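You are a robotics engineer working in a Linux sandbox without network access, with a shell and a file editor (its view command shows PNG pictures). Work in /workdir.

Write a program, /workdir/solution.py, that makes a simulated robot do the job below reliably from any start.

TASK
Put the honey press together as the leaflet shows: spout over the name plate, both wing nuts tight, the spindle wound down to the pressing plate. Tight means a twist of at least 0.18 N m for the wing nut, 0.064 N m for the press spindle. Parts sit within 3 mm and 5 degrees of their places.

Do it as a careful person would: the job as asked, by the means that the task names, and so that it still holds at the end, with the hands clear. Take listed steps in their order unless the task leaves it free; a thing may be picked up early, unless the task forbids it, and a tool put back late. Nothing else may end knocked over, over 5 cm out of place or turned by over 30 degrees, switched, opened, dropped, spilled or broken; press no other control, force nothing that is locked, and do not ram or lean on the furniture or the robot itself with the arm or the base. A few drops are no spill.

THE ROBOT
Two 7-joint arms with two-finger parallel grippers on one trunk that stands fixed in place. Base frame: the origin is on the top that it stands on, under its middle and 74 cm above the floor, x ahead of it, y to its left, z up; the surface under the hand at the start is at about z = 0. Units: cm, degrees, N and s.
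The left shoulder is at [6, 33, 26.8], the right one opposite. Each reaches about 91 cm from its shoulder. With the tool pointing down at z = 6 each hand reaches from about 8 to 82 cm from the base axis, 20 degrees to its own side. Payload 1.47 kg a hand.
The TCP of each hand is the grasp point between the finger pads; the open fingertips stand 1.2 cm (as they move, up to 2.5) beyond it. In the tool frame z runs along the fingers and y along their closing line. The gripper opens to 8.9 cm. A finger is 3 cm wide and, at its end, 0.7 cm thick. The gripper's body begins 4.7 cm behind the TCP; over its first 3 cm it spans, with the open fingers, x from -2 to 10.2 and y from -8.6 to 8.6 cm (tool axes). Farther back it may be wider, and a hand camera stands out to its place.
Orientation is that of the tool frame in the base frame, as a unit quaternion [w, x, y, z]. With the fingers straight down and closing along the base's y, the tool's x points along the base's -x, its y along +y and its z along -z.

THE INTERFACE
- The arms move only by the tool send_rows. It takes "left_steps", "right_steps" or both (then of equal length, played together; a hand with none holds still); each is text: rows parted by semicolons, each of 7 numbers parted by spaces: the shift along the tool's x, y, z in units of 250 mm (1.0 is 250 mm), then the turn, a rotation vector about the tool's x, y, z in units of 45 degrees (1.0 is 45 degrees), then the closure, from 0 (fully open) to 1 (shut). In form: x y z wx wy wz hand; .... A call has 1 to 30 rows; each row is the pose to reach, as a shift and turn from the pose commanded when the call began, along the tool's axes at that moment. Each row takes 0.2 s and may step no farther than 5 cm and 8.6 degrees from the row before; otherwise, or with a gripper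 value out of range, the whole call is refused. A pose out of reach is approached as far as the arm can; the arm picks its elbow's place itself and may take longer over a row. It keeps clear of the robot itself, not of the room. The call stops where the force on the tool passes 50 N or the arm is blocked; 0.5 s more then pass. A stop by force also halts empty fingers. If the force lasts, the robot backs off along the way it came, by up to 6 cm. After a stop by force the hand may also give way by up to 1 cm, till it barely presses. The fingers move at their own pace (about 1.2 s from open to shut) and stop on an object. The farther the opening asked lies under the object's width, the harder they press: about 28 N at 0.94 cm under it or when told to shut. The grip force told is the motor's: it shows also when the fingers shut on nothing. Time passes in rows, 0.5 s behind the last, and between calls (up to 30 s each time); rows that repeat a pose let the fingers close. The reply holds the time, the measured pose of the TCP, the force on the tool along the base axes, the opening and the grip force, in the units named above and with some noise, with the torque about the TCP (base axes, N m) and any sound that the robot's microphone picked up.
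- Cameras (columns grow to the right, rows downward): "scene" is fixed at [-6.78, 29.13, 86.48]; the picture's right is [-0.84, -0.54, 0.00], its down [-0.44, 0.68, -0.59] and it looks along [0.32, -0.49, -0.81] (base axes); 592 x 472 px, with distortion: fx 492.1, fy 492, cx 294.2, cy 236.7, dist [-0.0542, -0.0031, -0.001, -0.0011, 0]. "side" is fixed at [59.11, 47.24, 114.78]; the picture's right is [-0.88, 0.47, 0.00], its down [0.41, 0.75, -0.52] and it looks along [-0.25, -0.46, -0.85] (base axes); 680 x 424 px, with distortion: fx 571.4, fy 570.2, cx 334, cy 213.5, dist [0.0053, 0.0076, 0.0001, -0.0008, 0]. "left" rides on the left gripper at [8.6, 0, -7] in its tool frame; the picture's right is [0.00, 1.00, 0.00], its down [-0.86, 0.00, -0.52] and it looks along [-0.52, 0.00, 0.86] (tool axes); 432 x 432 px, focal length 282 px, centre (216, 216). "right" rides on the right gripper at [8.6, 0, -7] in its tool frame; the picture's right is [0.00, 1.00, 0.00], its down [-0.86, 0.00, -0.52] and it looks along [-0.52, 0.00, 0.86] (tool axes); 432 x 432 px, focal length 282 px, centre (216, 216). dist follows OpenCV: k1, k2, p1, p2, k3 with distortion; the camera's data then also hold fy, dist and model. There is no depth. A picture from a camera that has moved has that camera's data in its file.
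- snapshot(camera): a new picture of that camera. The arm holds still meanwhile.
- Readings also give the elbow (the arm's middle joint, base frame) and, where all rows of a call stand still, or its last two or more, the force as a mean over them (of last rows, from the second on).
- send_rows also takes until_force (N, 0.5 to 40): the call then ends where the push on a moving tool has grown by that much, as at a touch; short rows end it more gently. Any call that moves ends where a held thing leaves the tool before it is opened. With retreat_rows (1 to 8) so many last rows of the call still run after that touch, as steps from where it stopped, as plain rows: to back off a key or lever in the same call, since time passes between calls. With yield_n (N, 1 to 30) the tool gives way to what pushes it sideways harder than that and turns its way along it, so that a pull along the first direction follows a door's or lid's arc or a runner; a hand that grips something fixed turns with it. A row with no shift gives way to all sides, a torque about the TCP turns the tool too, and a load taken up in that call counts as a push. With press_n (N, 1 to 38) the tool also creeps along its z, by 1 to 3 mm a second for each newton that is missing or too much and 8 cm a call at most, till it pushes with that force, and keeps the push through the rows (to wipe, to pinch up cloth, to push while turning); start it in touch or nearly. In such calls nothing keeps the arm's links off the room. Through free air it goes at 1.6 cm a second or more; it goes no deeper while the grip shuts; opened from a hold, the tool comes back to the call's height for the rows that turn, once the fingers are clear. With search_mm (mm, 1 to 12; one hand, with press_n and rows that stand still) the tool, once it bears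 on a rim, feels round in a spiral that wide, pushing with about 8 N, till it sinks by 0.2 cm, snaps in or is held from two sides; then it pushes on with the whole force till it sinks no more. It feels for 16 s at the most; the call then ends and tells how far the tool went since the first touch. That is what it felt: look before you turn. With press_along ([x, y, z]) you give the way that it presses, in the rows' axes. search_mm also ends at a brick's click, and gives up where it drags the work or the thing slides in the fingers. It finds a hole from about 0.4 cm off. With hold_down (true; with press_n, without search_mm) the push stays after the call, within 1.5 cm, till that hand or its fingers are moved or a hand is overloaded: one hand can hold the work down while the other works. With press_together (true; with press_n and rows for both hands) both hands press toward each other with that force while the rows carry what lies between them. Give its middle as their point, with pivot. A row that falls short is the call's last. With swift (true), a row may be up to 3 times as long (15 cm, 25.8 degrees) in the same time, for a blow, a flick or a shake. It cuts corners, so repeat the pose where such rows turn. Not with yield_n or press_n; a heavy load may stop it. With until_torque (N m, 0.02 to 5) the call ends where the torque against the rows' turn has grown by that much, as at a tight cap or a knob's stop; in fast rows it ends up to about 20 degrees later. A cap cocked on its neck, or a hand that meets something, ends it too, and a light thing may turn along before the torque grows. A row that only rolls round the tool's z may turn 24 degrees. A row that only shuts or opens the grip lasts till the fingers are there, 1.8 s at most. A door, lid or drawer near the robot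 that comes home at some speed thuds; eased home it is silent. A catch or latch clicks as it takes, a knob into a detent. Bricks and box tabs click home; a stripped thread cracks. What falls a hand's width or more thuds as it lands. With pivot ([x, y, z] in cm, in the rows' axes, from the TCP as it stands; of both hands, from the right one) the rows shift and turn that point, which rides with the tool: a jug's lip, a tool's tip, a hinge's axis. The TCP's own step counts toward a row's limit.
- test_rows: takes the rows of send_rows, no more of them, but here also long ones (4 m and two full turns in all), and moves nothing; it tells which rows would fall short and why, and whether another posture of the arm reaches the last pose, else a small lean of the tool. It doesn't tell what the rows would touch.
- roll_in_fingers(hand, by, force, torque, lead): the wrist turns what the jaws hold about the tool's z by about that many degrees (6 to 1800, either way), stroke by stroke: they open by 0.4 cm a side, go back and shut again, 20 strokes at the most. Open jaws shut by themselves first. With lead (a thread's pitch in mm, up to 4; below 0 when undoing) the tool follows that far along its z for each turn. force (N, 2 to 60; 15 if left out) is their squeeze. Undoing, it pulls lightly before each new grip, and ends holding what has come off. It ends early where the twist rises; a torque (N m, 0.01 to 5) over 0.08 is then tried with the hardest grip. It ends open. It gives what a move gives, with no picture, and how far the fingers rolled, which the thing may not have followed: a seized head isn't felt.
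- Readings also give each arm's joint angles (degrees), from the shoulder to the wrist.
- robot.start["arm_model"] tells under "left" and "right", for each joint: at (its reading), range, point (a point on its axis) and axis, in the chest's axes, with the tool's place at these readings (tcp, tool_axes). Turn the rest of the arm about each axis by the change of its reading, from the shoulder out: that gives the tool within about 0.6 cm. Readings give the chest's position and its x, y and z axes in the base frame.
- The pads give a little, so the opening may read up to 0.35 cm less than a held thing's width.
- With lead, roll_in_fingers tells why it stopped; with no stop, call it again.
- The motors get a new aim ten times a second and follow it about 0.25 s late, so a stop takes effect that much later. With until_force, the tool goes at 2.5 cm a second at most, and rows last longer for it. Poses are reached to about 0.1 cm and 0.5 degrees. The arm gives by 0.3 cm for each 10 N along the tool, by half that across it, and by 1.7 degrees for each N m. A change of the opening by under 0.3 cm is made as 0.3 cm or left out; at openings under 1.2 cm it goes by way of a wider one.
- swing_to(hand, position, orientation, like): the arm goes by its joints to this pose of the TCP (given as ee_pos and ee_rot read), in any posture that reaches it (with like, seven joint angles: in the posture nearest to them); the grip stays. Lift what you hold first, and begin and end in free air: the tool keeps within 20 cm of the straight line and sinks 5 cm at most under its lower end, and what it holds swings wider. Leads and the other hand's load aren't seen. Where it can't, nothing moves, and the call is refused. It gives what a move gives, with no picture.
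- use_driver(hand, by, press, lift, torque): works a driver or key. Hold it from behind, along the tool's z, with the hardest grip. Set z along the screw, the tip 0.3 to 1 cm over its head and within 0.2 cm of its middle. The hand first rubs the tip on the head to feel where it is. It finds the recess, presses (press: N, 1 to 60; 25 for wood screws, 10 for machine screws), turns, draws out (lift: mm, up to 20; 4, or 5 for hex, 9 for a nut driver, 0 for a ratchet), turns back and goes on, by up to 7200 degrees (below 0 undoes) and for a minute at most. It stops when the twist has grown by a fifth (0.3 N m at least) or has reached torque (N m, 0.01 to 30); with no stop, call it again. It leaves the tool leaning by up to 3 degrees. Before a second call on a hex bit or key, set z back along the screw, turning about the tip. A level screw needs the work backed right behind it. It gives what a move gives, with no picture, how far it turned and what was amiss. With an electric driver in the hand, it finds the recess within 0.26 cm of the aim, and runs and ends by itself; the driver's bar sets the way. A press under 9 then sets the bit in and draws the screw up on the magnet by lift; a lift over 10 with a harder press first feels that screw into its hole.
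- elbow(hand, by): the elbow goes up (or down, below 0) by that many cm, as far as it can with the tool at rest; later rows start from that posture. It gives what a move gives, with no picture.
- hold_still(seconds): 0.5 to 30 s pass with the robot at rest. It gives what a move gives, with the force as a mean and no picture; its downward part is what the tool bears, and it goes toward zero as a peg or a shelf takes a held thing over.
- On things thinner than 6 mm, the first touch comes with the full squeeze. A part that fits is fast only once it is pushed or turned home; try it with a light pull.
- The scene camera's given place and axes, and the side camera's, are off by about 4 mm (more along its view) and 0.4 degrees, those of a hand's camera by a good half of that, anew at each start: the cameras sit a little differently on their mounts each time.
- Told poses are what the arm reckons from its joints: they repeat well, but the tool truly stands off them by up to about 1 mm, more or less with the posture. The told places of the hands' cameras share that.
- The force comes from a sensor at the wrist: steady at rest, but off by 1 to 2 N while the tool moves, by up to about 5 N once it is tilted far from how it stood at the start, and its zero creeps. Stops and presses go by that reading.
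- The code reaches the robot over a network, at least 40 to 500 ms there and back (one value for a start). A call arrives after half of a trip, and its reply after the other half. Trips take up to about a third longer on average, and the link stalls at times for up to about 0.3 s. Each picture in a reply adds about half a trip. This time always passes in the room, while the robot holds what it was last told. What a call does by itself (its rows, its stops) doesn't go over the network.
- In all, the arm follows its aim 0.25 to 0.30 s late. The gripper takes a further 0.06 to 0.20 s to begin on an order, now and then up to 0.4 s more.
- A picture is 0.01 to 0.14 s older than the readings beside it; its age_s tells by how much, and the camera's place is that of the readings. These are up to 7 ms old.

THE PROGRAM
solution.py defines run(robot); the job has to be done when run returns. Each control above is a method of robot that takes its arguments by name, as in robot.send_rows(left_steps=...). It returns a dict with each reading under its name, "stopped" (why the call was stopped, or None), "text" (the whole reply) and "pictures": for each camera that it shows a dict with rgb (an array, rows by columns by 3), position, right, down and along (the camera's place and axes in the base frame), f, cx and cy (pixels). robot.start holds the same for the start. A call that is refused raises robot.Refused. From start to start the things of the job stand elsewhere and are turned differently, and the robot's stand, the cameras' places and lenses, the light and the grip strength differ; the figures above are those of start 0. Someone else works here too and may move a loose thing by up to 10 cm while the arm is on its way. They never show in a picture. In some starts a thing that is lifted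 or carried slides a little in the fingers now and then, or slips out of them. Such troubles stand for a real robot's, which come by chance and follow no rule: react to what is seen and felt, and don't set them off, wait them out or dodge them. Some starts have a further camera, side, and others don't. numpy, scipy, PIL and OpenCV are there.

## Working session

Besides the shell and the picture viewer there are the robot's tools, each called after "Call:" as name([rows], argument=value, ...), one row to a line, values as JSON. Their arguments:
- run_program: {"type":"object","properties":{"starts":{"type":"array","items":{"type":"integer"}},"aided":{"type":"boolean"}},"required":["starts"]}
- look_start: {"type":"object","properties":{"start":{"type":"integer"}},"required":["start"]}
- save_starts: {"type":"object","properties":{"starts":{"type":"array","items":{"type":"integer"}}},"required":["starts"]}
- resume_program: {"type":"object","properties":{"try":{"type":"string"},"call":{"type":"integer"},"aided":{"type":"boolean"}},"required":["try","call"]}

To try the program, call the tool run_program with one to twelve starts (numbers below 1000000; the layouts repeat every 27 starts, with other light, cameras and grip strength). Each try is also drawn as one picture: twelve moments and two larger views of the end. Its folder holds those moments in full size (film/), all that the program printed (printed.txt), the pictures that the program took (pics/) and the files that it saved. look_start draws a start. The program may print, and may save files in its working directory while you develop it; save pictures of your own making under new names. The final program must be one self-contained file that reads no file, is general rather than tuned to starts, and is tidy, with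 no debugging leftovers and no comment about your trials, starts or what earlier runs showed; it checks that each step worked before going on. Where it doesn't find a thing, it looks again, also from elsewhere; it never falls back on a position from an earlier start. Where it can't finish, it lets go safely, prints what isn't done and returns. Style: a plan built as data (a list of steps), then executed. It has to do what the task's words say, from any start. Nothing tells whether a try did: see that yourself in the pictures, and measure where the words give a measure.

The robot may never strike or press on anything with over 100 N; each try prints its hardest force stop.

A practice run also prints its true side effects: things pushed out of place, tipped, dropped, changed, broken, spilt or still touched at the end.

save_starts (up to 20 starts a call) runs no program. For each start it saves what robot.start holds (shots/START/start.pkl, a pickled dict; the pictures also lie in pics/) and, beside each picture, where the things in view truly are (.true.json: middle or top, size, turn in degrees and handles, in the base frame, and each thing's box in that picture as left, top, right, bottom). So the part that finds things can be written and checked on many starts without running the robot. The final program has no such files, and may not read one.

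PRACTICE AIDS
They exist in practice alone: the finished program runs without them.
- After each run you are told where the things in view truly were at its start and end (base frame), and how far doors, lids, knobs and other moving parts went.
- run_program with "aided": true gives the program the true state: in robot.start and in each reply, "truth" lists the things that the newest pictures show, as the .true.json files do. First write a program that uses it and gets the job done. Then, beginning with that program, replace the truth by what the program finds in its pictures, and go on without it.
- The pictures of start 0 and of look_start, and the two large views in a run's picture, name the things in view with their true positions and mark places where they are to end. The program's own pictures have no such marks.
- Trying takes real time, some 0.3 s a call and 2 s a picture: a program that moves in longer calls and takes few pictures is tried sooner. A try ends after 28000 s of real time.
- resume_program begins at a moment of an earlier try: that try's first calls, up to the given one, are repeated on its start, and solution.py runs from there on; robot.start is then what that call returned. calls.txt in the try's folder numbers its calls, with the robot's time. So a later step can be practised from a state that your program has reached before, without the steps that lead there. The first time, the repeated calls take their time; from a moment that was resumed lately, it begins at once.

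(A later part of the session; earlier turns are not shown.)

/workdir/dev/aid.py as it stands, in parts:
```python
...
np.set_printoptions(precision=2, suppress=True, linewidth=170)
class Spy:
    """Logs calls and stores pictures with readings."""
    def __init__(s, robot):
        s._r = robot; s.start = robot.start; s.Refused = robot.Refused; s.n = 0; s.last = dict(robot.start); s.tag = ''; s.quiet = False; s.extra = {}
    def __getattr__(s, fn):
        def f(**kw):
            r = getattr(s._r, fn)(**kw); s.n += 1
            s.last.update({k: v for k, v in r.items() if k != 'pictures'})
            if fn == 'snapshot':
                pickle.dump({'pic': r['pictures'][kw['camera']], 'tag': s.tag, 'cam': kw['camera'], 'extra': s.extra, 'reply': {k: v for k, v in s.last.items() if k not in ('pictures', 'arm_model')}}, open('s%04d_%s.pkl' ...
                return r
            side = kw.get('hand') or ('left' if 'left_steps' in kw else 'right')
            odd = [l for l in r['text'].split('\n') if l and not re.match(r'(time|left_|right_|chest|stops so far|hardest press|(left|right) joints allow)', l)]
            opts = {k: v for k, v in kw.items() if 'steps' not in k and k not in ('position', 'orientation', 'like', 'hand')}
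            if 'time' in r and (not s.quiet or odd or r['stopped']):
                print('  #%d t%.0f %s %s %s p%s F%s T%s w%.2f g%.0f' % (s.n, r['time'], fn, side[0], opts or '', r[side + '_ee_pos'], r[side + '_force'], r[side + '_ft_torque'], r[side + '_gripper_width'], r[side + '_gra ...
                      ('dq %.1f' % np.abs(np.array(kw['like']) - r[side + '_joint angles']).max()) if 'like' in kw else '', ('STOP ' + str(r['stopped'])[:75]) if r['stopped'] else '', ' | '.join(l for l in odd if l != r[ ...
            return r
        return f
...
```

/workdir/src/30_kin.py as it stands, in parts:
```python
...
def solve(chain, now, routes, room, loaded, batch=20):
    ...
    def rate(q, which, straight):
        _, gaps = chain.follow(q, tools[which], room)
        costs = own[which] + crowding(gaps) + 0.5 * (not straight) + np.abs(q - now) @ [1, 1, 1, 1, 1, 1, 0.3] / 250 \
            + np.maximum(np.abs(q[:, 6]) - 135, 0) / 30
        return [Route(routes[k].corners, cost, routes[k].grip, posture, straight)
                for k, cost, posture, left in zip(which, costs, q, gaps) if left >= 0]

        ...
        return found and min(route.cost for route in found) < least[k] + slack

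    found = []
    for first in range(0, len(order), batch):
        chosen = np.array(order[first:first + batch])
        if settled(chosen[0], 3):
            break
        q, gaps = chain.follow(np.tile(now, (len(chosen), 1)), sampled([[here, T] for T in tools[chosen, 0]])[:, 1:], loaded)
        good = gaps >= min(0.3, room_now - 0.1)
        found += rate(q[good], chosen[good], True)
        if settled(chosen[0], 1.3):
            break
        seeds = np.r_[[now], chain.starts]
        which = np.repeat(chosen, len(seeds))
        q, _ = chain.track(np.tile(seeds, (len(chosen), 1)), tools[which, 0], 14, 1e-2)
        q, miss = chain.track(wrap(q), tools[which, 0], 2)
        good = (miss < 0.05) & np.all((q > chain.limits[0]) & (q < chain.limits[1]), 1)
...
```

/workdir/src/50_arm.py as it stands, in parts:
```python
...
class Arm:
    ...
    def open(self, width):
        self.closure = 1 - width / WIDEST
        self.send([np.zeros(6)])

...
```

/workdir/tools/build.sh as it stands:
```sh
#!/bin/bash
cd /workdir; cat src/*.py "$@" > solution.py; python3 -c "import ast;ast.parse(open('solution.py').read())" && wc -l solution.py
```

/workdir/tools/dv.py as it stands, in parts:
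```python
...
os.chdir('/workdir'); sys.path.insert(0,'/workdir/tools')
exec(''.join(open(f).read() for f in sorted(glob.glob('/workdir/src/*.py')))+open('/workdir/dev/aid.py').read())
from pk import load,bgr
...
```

```bash
cd /workdir
python3 - <<'E'
s=open('/workdir/src/30_kin.py').read()
s=s.replace("good = gaps >= min(0.3, room_now - 0.1)","good = (gaps >= min(0.3, room_now - 0.1)) & (turning[chosen] < 150)")
s=s.replace("""            + np.maximum(np.abs(q[:, 6]) - 135, 0) / 30
""","""            + np.maximum(np.abs(q) - [130, 55, 130, 155, 130, 130, 135], 0).sum(1) / 30
""")
open('/workdir/src/30_kin.py','w').write(s)
s=open('/workdir/dev/aid.py').read()
s=s.replace("class Spy:","""import builtins
def log(*a):
    with open('log.txt', 'a') as f: builtins.print(*a, file=f)
class Spy:""").replace("                print('  #%d","                log('  #%d")
open('/workdir/dev/aid.py','w').write(s)
import re
for f in('aided','ex9'):
    s=open(f'/workdir/dev/{f}.py').read(); s=re.sub(r'\bprint\(','log(',s); open(f'/workdir/dev/{f}.py','w').write(s)
E
tools/build.sh dev/aid.py dev/aided.py dev/ex9.py
```

```text
1035 solution.py
```

Call:
run_program(starts=[30,31,34,35,36,37,39,41,44,47,51,52], aided=true)

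```text
start 30: the program ran to its end; ended at 147 s after 78 calls; force stops 0; side effects: none; picture: runs/013_start30/film.png
truly, at the start (base frame, cm): drip pan middle [15.7, 8.6, 1.5], turned 112.0 degrees; comb basket middle [15.4, -20.8, 4.0], turned -151.0 degrees; pressing plate middle [46.6, -38.2, 2.4], turned 160.0 degrees; cross bar middle [46.0, 7.2, 1.2], turned -82.0 degrees; wing nut middle [37.9, -28.9, 0.9], turned 147.0 degrees; wing nut middle [35.1, -40.8, 0.9], turned 107.0 degrees; press spindle middle [44.8, -12.8, 5.4], turned 89.0 degrees; honey press leaflet middle [61.9, -10.5, 13.3], turned -90.0 degrees; spindle rest middle [44.8, -12.8, 2.0], turned -91.0 degrees; honey press frame middle [33.0, -10.5, 8.0], turned -90.0 degrees
truly, at the end (base frame, cm): drip pan middle [15.7, 8.6, 1.5], turned 112.0 degrees; comb basket middle [15.4, -20.8, 4.0], turned -151.0 degrees; pressing plate middle [46.6, -38.2, 2.4], turned 160.0 degrees; cross bar middle [46.0, 7.2, 1.2], turned -82.0 degrees; wing nut middle [37.9, -28.9, 0.9], turned 147.0 degrees; wing nut middle [35.1, -40.8, 0.9], turned 107.0 degrees; press spindle middle [44.8, -12.8, 5.4], turned 89.0 degrees; spindle rest middle [44.8, -12.8, 2.0], turned -91.0 degrees; honey press leaflet middle [61.9, -10.5, 13.3], turned -90.0 degrees; honey press frame middle [33.0, -10.5, 8.0], turned -90.0 degrees; feed lid middle [41.5, 39.0, 5.0], turned 90.0 degrees

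start 31: the program ran to its end; ended at 136 s after 81 calls; force stops 0; side effects: none; picture: runs/013_start31/film.png
truly, at the start (base frame, cm): drip pan middle [24.6, 16.6, 1.5], turned -138.0 degrees; comb basket middle [28.7, -29.9, 4.0], turned -37.0 degrees; pressing plate middle [41.3, -36.4, 2.4], turned 161.0 degrees; cross bar middle [45.3, 11.9, 1.2], turned 81.0 degrees; wing nut middle [19.2, -11.2, 0.9], turned 67.0 degrees; wing nut middle [44.9, -27.6, 0.9], turned -41.0 degrees; press spindle middle [49.9, -9.6, 1.6], turned 4.0 degrees; honey press frame middle [33.0, -10.5, 8.0], turned -90.0 degrees; honey press leaflet middle [61.9, -10.5, 13.3], turned -90.0 degrees; spindle rest middle [44.8, -14.6, 2.0], turned -89.0 degrees; feed lid middle [41.5, 39.0, 5.0], turned 90.0 degrees; cone strainer middle [27.0, 39.5, 4.0], turned -90.0 degrees
truly, at the end (base frame, cm): drip pan middle [24.6, 16.6, 1.5], turned -138.0 degrees; comb basket middle [28.7, -29.9, 4.0], turned -37.0 degrees; pressing plate middle [41.3, -36.4, 2.4], turned 161.0 degrees; cross bar middle [45.3, 11.9, 1.2], turned 81.0 degrees; wing nut middle [19.2, -11.2, 0.9], turned 67.0 degrees; wing nut middle [44.9, -27.6, 0.9], turned -41.0 degrees; press spindle middle [49.9, -9.6, 1.6], turned 4.0 degrees; honey press leaflet middle [61.9, -10.5, 13.3], turned -90.0 degrees; spindle rest middle [44.8, -14.6, 2.0], turned -89.0 degrees; honey press frame middle [33.0, -10.5, 8.0], turned -90.0 degrees; feed lid middle [41.5, 39.0, 5.0], turned 90.0 degrees

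start 34: the program ran to its end; ended at 127 s after 80 calls; force stops 0; side effects: none; picture: runs/013_start34/film.png
truly, at the start (base frame, cm): drip pan middle [15.4, 2.8, 1.5], turned 68.0 degrees; comb basket middle [16.7, -22.8, 4.0], turned -115.0 degrees; pressing plate middle [37.3, -41.3, 2.4], turned 35.0 degrees; cross bar middle [35.9, 11.4, 1.2], turned -80.0 degrees; wing nut middle [33.8, -31.1, 0.9], turned 3.0 degrees; wing nut middle [47.3, -19.2, 1.9], turned 178.0 degrees; press spindle middle [44.7, -9.8, 2.0], turned 147.0 degrees; honey press leaflet middle [61.5, -17.2, 13.3], turned -90.0 degrees; spindle rest middle [47.4, -14.2, 2.0], turned -92.0 degrees; honey press frame middle [33.0, -15.5, 8.0], turned -90.0 degrees
truly, at the end (base frame, cm): drip pan middle [15.4, 2.8, 1.5], turned 68.0 degrees; comb basket middle [16.7, -22.8, 4.0], turned -115.0 degrees; pressing plate middle [37.3, -41.3, 2.4], turned 35.0 degrees; cross bar middle [35.9, 11.4, 1.2], turned -80.0 degrees; wing nut middle [33.8, -31.1, 0.9], turned 3.0 degrees; wing nut middle [47.3, -19.2, 1.9], turned 178.0 degrees; press spindle middle [44.7, -9.8, 2.0], turned 147.0 degrees; spindle rest middle [47.4, -14.2, 2.0], turned -92.0 degrees; honey press leaflet middle [61.5, -17.2, 13.3], turned -90.0 degrees; honey press frame middle [33.0, -15.5, 8.0], turned -90.0 degrees; feed lid middle [41.5, 34.0, 5.0], turned 90.0 degrees

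start 35: the program ran to its end; ended at 144 s after 79 calls; force stops 0; side effects: none; picture: runs/013_start35/film.png
truly, at the start (base frame, cm): drip pan middle [33.1, 16.3, 1.5], turned 69.0 degrees; comb basket middle [38.4, -33.2, 4.0], turned 75.0 degrees; pressing plate middle [16.6, -8.8, 2.4], turned -125.0 degrees; cross bar middle [20.1, 4.1, 1.2], turned 175.0 degrees; wing nut middle [45.6, 2.4, 0.9], turned 177.0 degrees; wing nut middle [24.5, -33.4, 0.9], turned 35.0 degrees; press spindle middle [45.0, -20.3, 2.1], turned -97.0 degrees; honey press frame middle [33.0, -10.5, 8.0], turned -90.0 degrees; spindle rest middle [45.0, -12.9, 2.0], turned -94.0 degrees; honey press leaflet middle [61.4, -10.2, 13.3], turned -91.0 degrees; feed lid middle [41.5, 39.0, 5.0], turned 90.0 degrees; cone strainer middle [27.0, 39.5, 4.0], turned -90.0 degrees
truly, at the end (base frame, cm): drip pan middle [33.1, 16.3, 1.5], turned 69.0 degrees; comb basket middle [38.4, -33.2, 4.0], turned 75.0 degrees; pressing plate middle [16.6, -8.8, 2.4], turned -125.0 degrees; cross bar middle [20.1, 4.1, 1.2], turned 175.0 degrees; wing nut middle [45.6, 2.4, 0.9], turned 177.0 degrees; wing nut middle [24.5, -33.4, 0.9], turned 35.0 degrees; press spindle middle [45.1, -21.1, 2.1], turned -142.0 degrees; spindle rest middle [46.5, -14.0, 2.0], turned -100.0 degrees; honey press frame middle [35.5, -16.4, 8.4], turned -116.0 degrees; honey press leaflet middle [61.4, -10.2, 13.3], turned -91.0 degrees; feed lid middle [41.5, 39.0, 5.0], turned 90.0 degrees

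start 36: the program ran to its end; ended at 144 s after 78 calls; force stops 0; side effects: none; picture: runs/013_start36/film.png
truly, at the start (base frame, cm): drip pan middle [18.7, 5.2, 1.5], turned -112.0 degrees; comb basket middle [24.6, -34.5, 4.0], turned 127.0 degrees; pressing plate middle [42.8, -41.2, 2.4], turned -128.0 degrees; cross bar middle [44.4, 11.3, 1.2], turned -98.0 degrees; wing nut middle [45.9, -32.2, 0.9], turned 157.0 degrees; wing nut middle [21.7, -17.3, 0.9], turned 116.0 degrees; press spindle middle [48.0, -15.9, 2.0], turned 13.0 degrees; honey press leaflet middle [61.9, -15.5, 13.3], turned -90.0 degrees; spindle rest middle [46.2, -18.5, 2.0], turned -90.0 degrees; honey press frame middle [33.0, -15.5, 8.0], turned -90.0 degrees; feed lid middle [41.5, 34.0, 5.0], turned 90.0 degrees
truly, at the end (base frame, cm): drip pan middle [18.7, 5.2, 1.5], turned -112.0 degrees; comb basket middle [24.6, -34.5, 4.0], turned 127.0 degrees; pressing plate middle [42.8, -41.2, 2.4], turned -128.0 degrees; cross bar middle [44.4, 11.3, 1.2], turned -98.0 degrees; wing nut middle [45.9, -32.2, 0.9], turned 157.0 degrees; wing nut middle [21.7, -17.3, 0.9], turned 116.0 degrees; press spindle middle [48.0, -15.9, 2.0], turned 13.0 degrees; spindle rest middle [46.2, -18.5, 2.0], turned -90.0 degrees; honey press leaflet middle [61.9, -15.5, 13.3], turned -90.0 degrees; honey press frame middle [33.0, -15.5, 8.0], turned -90.0 degrees; feed lid middle [41.5, 34.0, 5.0], turned 90.0 degrees

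start 37: the program ran to its end; ended at 128 s after 81 calls; force stops 0; side effects: none; picture: runs/013_start37/film.png
truly, at the start (base frame, cm): drip pan middle [17.6, -0.5, 1.5], turned 165.0 degrees; comb basket middle [20.1, -47.6, 4.0], turned -6.0 degrees; pressing plate middle [36.5, -42.9, 2.4], turned -27.0 degrees; cross bar middle [35.8, -3.6, 1.2], turned -100.0 degrees; wing nut middle [43.0, -9.3, 0.9], turned -78.0 degrees; wing nut middle [15.9, -27.8, 0.9], turned -92.0 degrees; press spindle middle [41.1, -23.1, 5.4], turned 86.0 degrees; honey press leaflet middle [55.9, -29.2, 13.3], turned -90.0 degrees; spindle rest middle [41.1, -23.1, 2.0], turned -94.0 degrees; honey press frame middle [28.0, -25.5, 8.0], turned -90.0 degrees; feed lid middle [36.5, 24.0, 5.0], turned 90.0 degrees; cone strainer middle [22.0, 24.5, 4.0], turned -90.0 degrees
truly, at the end (base frame, cm): drip pan middle [17.6, -0.5, 1.5], turned 165.0 degrees; comb basket middle [20.1, -47.6, 4.0], turned -6.0 degrees; pressing plate middle [36.5, -42.9, 2.4], turned -27.0 degrees; cross bar middle [35.8, -3.6, 1.2], turned -100.0 degrees; wing nut middle [43.0, -9.3, 0.9], turned -78.0 degrees; wing nut middle [15.9, -27.8, 0.9], turned -92.0 degrees; press spindle middle [41.1, -23.1, 5.4], turned 86.0 degrees; spindle rest middle [41.1, -23.1, 2.0], turned -94.0 degrees; honey press leaflet middle [57.5, -28.8, 13.3], turned -93.0 degrees; honey press frame middle [28.0, -25.5, 8.0], turned -90.0 degrees; juicer auger middle [40.5, 37.0, 4.1], turned -90.0 degrees; juicer leaflet middle [56.9, 49.5, 13.3], turned -90.0 degrees

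start 39: the program ran to its end; ended at 139 s after 82 calls; force stops 0; side effects: none; picture: runs/013_start39/film.png
truly, at the start (base frame, cm): drip pan middle [15.0, 18.3, 1.5], turned -110.0 degrees; comb basket middle [23.5, -40.9, 4.0], turned -68.0 degrees; pressing plate middle [38.0, -34.9, 2.4], turned -99.0 degrees; cross bar middle [14.3, -8.6, 1.2], turned -85.0 degrees; wing nut middle [47.0, -43.1, 0.9], turned -17.0 degrees; wing nut middle [11.3, -23.4, 0.9], turned 24.0 degrees; press spindle middle [37.7, 3.1, 1.7], turned 117.0 degrees; honey press leaflet middle [56.0, -16.9, 13.3], turned -90.0 degrees; spindle rest middle [41.2, -18.5, 2.0], turned -90.0 degrees; honey press frame middle [28.0, -15.5, 8.0], turned -90.0 degrees
truly, at the end (base frame, cm): drip pan middle [15.0, 18.3, 1.5], turned -110.0 degrees; comb basket middle [23.5, -40.9, 4.0], turned -68.0 degrees; pressing plate middle [38.0, -34.9, 2.4], turned -99.0 degrees; cross bar middle [14.3, -8.6, 1.2], turned -85.0 degrees; wing nut middle [47.0, -43.1, 0.9], turned -17.0 degrees; wing nut middle [11.3, -23.4, 0.9], turned 24.0 degrees; press spindle middle [40.4, 5.9, 1.7], turned 46.0 degrees; honey press leaflet middle [56.5, -14.8, 13.3], turned -88.0 degrees; spindle rest middle [41.2, -18.5, 2.0], turned -90.0 degrees; honey press frame middle [28.0, -15.5, 8.0], turned -90.0 degrees; feed lid middle [36.5, 34.0, 5.0], turned 90.0 degrees; cone strainer middle [22.0, 34.5, 4.0], turned -90.0 degrees; juicer auger middle [40.5, 47.0, 4.1], turned -90.0 degrees

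start 41: the program ran to its end; ended at 129 s after 76 calls; force stops 0; side effects: none; picture: runs/013_start41/film.png
truly, at the start (base frame, cm): drip pan middle [22.7, 5.3, 1.5], turned 31.0 degrees; comb basket middle [12.6, -19.2, 4.0], turned -40.0 degrees; pressing plate middle [35.8, -47.9, 2.4], turned 18.0 degrees; cross bar middle [39.8, -2.1, 1.2], turned -97.0 degrees; wing nut middle [41.6, -18.6, 0.9], turned -77.0 degrees; wing nut middle [40.6, -38.2, 0.9], turned -46.0 degrees; press spindle middle [42.3, -26.6, 5.4], turned 93.0 degrees; honey press leaflet middle [56.9, -25.5, 13.3], turned -90.0 degrees; spindle rest middle [42.3, -26.6, 2.0], turned -87.0 degrees; honey press frame middle [28.0, -25.5, 8.0], turned -90.0 degrees; feed lid middle [36.5, 24.0, 5.0], turned 90.0 degrees; cone strainer middle [22.0, 24.5, 4.0], turned -90.0 degrees
truly, at the end (base frame, cm): drip pan middle [22.7, 5.3, 1.5], turned 31.0 degrees; comb basket middle [12.6, -19.2, 4.0], turned -40.0 degrees; pressing plate middle [35.8, -47.9, 2.4], turned 18.0 degrees; cross bar middle [39.8, -2.1, 1.2], turned -97.0 degrees; wing nut middle [41.6, -18.6, 0.9], turned -77.0 degrees; wing nut middle [40.6, -38.2, 0.9], turned -46.0 degrees; press spindle middle [42.3, -26.6, 5.4], turned 93.0 degrees; honey press leaflet middle [56.9, -25.5, 13.3], turned -90.0 degrees; spindle rest middle [42.3, -26.6, 2.0], turned -87.0 degrees; honey press frame middle [28.0, -25.5, 8.0], turned -90.0 degrees; juicer auger middle [40.5, 37.0, 4.1], turned -90.0 degrees; juicer leaflet middle [56.9, 49.5, 13.3], turned -90.0 degrees

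start 44: the program ran to its end; ended at 142 s after 80 calls; force stops 0; side effects: none; picture: runs/013_start44/film.png
truly, at the start (base frame, cm): drip pan middle [14.7, -7.0, 1.5], turned -156.0 degrees; comb basket middle [18.5, -44.1, 4.0], turned -109.0 degrees; pressing plate middle [38.4, -39.8, 2.4], turned -152.0 degrees; cross bar middle [45.5, -1.9, 1.2], turned -83.0 degrees; wing nut middle [32.5, -5.5, 0.9], turned 84.0 degrees; wing nut middle [44.1, -31.1, 1.7], turned 4.0 degrees; press spindle middle [44.5, -24.4, 5.4], turned 96.0 degrees; honey press leaflet middle [60.5, -19.5, 13.3], turned -90.0 degrees; honey press frame middle [33.0, -20.5, 8.0], turned -90.0 degrees; spindle rest middle [44.5, -24.4, 2.0], turned -84.0 degrees; feed lid middle [41.5, 29.0, 5.0], turned 90.0 degrees
truly, at the end (base frame, cm): drip pan middle [14.7, -7.0, 1.5], turned -156.0 degrees; comb basket middle [18.5, -44.1, 4.0], turned -109.0 degrees; pressing plate middle [38.4, -39.8, 2.4], turned -152.0 degrees; cross bar middle [45.5, -1.9, 1.2], turned -83.0 degrees; wing nut middle [32.5, -5.5, 0.9], turned 84.0 degrees; wing nut middle [44.1, -31.1, 1.7], turned 4.0 degrees; press spindle middle [44.5, -24.4, 5.4], turned 96.0 degrees; spindle rest middle [44.5, -24.4, 2.0], turned -84.0 degrees; honey press leaflet middle [60.5, -19.5, 13.3], turned -90.0 degrees; honey press frame middle [33.0, -20.5, 8.0], turned -90.0 degrees; juicer auger middle [45.5, 42.0, 4.1], turned -90.0 degrees

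start 47: the program ran to its end; ended at 133 s after 81 calls; force stops 0; side effects: none; picture: runs/013_start47/film.png
truly, at the start (base frame, cm): drip pan middle [17.4, 11.4, 1.5], turned -22.0 degrees; comb basket middle [25.0, -34.3, 4.0], turned 75.0 degrees; pressing plate middle [37.9, -36.3, 2.4], turned 92.0 degrees; cross bar middle [37.2, 19.2, 1.2], turned 107.0 degrees; wing nut middle [45.7, -3.8, 1.7], turned -41.0 degrees; wing nut middle [30.4, -24.6, 0.9], turned -37.0 degrees; press spindle middle [13.5, -20.0, 1.7], turned -104.0 degrees; honey press leaflet middle [61.2, -14.7, 13.3], turned -90.0 degrees; spindle rest middle [47.5, -9.9, 2.0], turned -91.0 degrees; honey press frame middle [33.0, -10.5, 8.0], turned -90.0 degrees
truly, at the end (base frame, cm): drip pan middle [17.4, 11.4, 1.5], turned -22.0 degrees; comb basket middle [25.0, -34.3, 4.0], turned 75.0 degrees; pressing plate middle [37.9, -36.3, 2.4], turned 92.0 degrees; cross bar middle [37.2, 19.2, 1.2], turned 107.0 degrees; wing nut middle [45.7, -3.8, 1.7], turned -41.0 degrees; wing nut middle [30.4, -24.6, 0.9], turned -37.0 degrees; press spindle middle [13.5, -20.0, 1.7], turned -104.0 degrees; honey press frame middle [33.0, -10.5, 8.0], turned -90.0 degrees; spindle rest middle [47.5, -9.9, 2.0], turned -91.0 degrees; feed lid middle [41.5, 39.0, 5.0], turned 90.0 degrees

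start 51: the program ran to its end; ended at 133 s after 79 calls; force stops 0; side effects: none; picture: runs/013_start51/film.png
truly, at the start (base frame, cm): drip pan middle [21.0, 10.5, 1.5], turned -35.0 degrees; comb basket middle [15.7, -22.2, 4.0], turned 81.0 degrees; pressing plate middle [40.1, -30.5, 2.4], turned -174.0 degrees; cross bar middle [44.5, 17.4, 1.2], turned -105.0 degrees; wing nut middle [33.8, 5.6, 0.9], turned 159.0 degrees; wing nut middle [48.6, -34.8, 0.9], turned -157.0 degrees; press spindle middle [45.6, -19.4, 1.9], turned -178.0 degrees; spindle rest middle [46.2, -13.5, 2.0], turned -90.0 degrees; honey press frame middle [33.0, -10.5, 8.0], turned -90.0 degrees; honey press leaflet middle [61.9, -10.5, 13.3], turned -90.0 degrees; feed lid middle [41.5, 39.0, 5.0], turned 90.0 degrees; cone strainer middle [27.0, 39.5, 4.0], turned -90.0 degrees
truly, at the end (base frame, cm): drip pan middle [21.0, 10.5, 1.5], turned -35.0 degrees; comb basket middle [15.7, -22.2, 4.0], turned 81.0 degrees; pressing plate middle [40.1, -30.5, 2.4], turned -174.0 degrees; cross bar middle [44.5, 17.4, 1.2], turned -105.0 degrees; wing nut middle [33.8, 5.6, 0.9], turned 159.0 degrees; wing nut middle [48.6, -34.8, 0.9], turned -157.0 degrees; press spindle middle [45.6, -19.4, 1.9], turned -178.0 degrees; spindle rest middle [46.2, -13.5, 2.0], turned -90.0 degrees; honey press leaflet middle [61.9, -10.5, 13.3], turned -90.0 degrees; honey press frame middle [33.0, -10.5, 8.0], turned -90.0 degrees; feed lid middle [41.5, 39.0, 5.0], turned 90.0 degrees

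start 52: the program ran to its end; ended at 132 s after 79 calls; force stops 0; side effects: none; picture: runs/013_start52/film.png
truly, at the start (base frame, cm): drip pan middle [12.9, -15.0, 1.5], turned -58.0 degrees; comb basket middle [23.5, -60.1, 4.0], turned 23.0 degrees; pressing plate middle [39.4, -58.0, 2.4], turned -137.0 degrees; cross bar middle [39.1, -4.9, 1.2], turned -111.0 degrees; wing nut middle [48.6, -8.5, 0.9], turned 77.0 degrees; wing nut middle [38.0, -47.4, 0.9], turned -22.0 degrees; press spindle middle [44.9, -29.5, 2.1], turned 146.0 degrees; honey press leaflet middle [61.9, -30.5, 13.3], turned -90.0 degrees; feed lid middle [41.5, 19.0, 5.0], turned 90.0 degrees; honey press frame middle [33.0, -30.5, 8.0], turned -90.0 degrees; spindle rest middle [47.1, -37.0, 2.0], turned -79.0 degrees; cone strainer middle [27.0, 19.5, 4.0], turned -90.0 degrees; juicer auger middle [45.5, 32.0, 4.1], turned -90.0 degrees
truly, at the end (base frame, cm): drip pan middle [12.9, -15.0, 1.5], turned -58.0 degrees; comb basket middle [23.5, -60.1, 4.0], turned 23.0 degrees; pressing plate middle [39.4, -58.0, 2.4], turned -137.0 degrees; cross bar middle [39.1, -4.9, 1.2], turned -111.0 degrees; wing nut middle [48.6, -8.5, 0.9], turned 77.0 degrees; wing nut middle [38.0, -47.4, 0.9], turned -22.0 degrees; press spindle middle [44.9, -29.5, 2.1], turned 146.0 degrees; spindle rest middle [47.1, -37.0, 2.0], turned -79.0 degrees; honey press leaflet middle [61.9, -30.5, 13.3], turned -90.0 degrees; honey press frame middle [33.0, -30.5, 8.0], turned -90.0 degrees; juicer base middle [33.0, 44.5, 7.6], turned -90.0 degrees
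```

```bash
cd /workdir; grep -h 'FAILED\|missing\|leant\|STOP' runs/013*/log.txt | cut -c1-200; du -sh runs; df -h . | tail -1
```

```text
close_nut FAILED the right arm has no room
536M	runs
/dev/vda        252G  2.0G   80G   3% /
```

```bash
cd /workdir; ls; ls src dev tools runs; wc -l src/* dev/* tools/*
```

```text
dev
pics
runs
shots
solution.py
src
start0
tmp
tools
dev:
aid.py
aided.py
base0.py
ex1.py
ex2.py
ex3.py
ex4.py
ex5.py
ex6.py
ex7.py
ex8.py
ex9.py
kin0.py
model.py

runs:
003_start0
004_start0
005_start0
006_start1
007_start1
008_start1
009_start1
010_start1
011_start1
012_start27
012_start29
012_start32
013_start30
013_start31
013_start34
013_start35
013_start36
013_start37
013_start39
013_start41
013_start44
013_start47
013_start51
013_start52

src:
10_geom.py
20_parts.py
30_kin.py
40_vision.py
50_arm.py
60_hands.py

tools:
build.sh
dv.py
lay.py
mont.py
pk.py
summ.py
  179 src/10_geom.py
   36 src/20_parts.py
  299 src/30_kin.py
  131 src/40_vision.py
   91 src/50_arm.py
  166 src/60_hands.py
   38 dev/aid.py
   68 dev/aided.py
   72 dev/base0.py
   18 dev/ex1.py
   44 dev/ex2.py
   49 dev/ex3.py
   16 dev/ex4.py
   35 dev/ex5.py
   46 dev/ex6.py
   60 dev/ex7.py
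   46 dev/ex8.py
   27 dev/ex9.py
   43 dev/kin0.py
    7 dev/model.py
    2 tools/build.sh
   29 tools/dv.py
   18 tools/lay.py
   16 tools/mont.py
    6 tools/pk.py
   10 tools/summ.py
 1552 total
```

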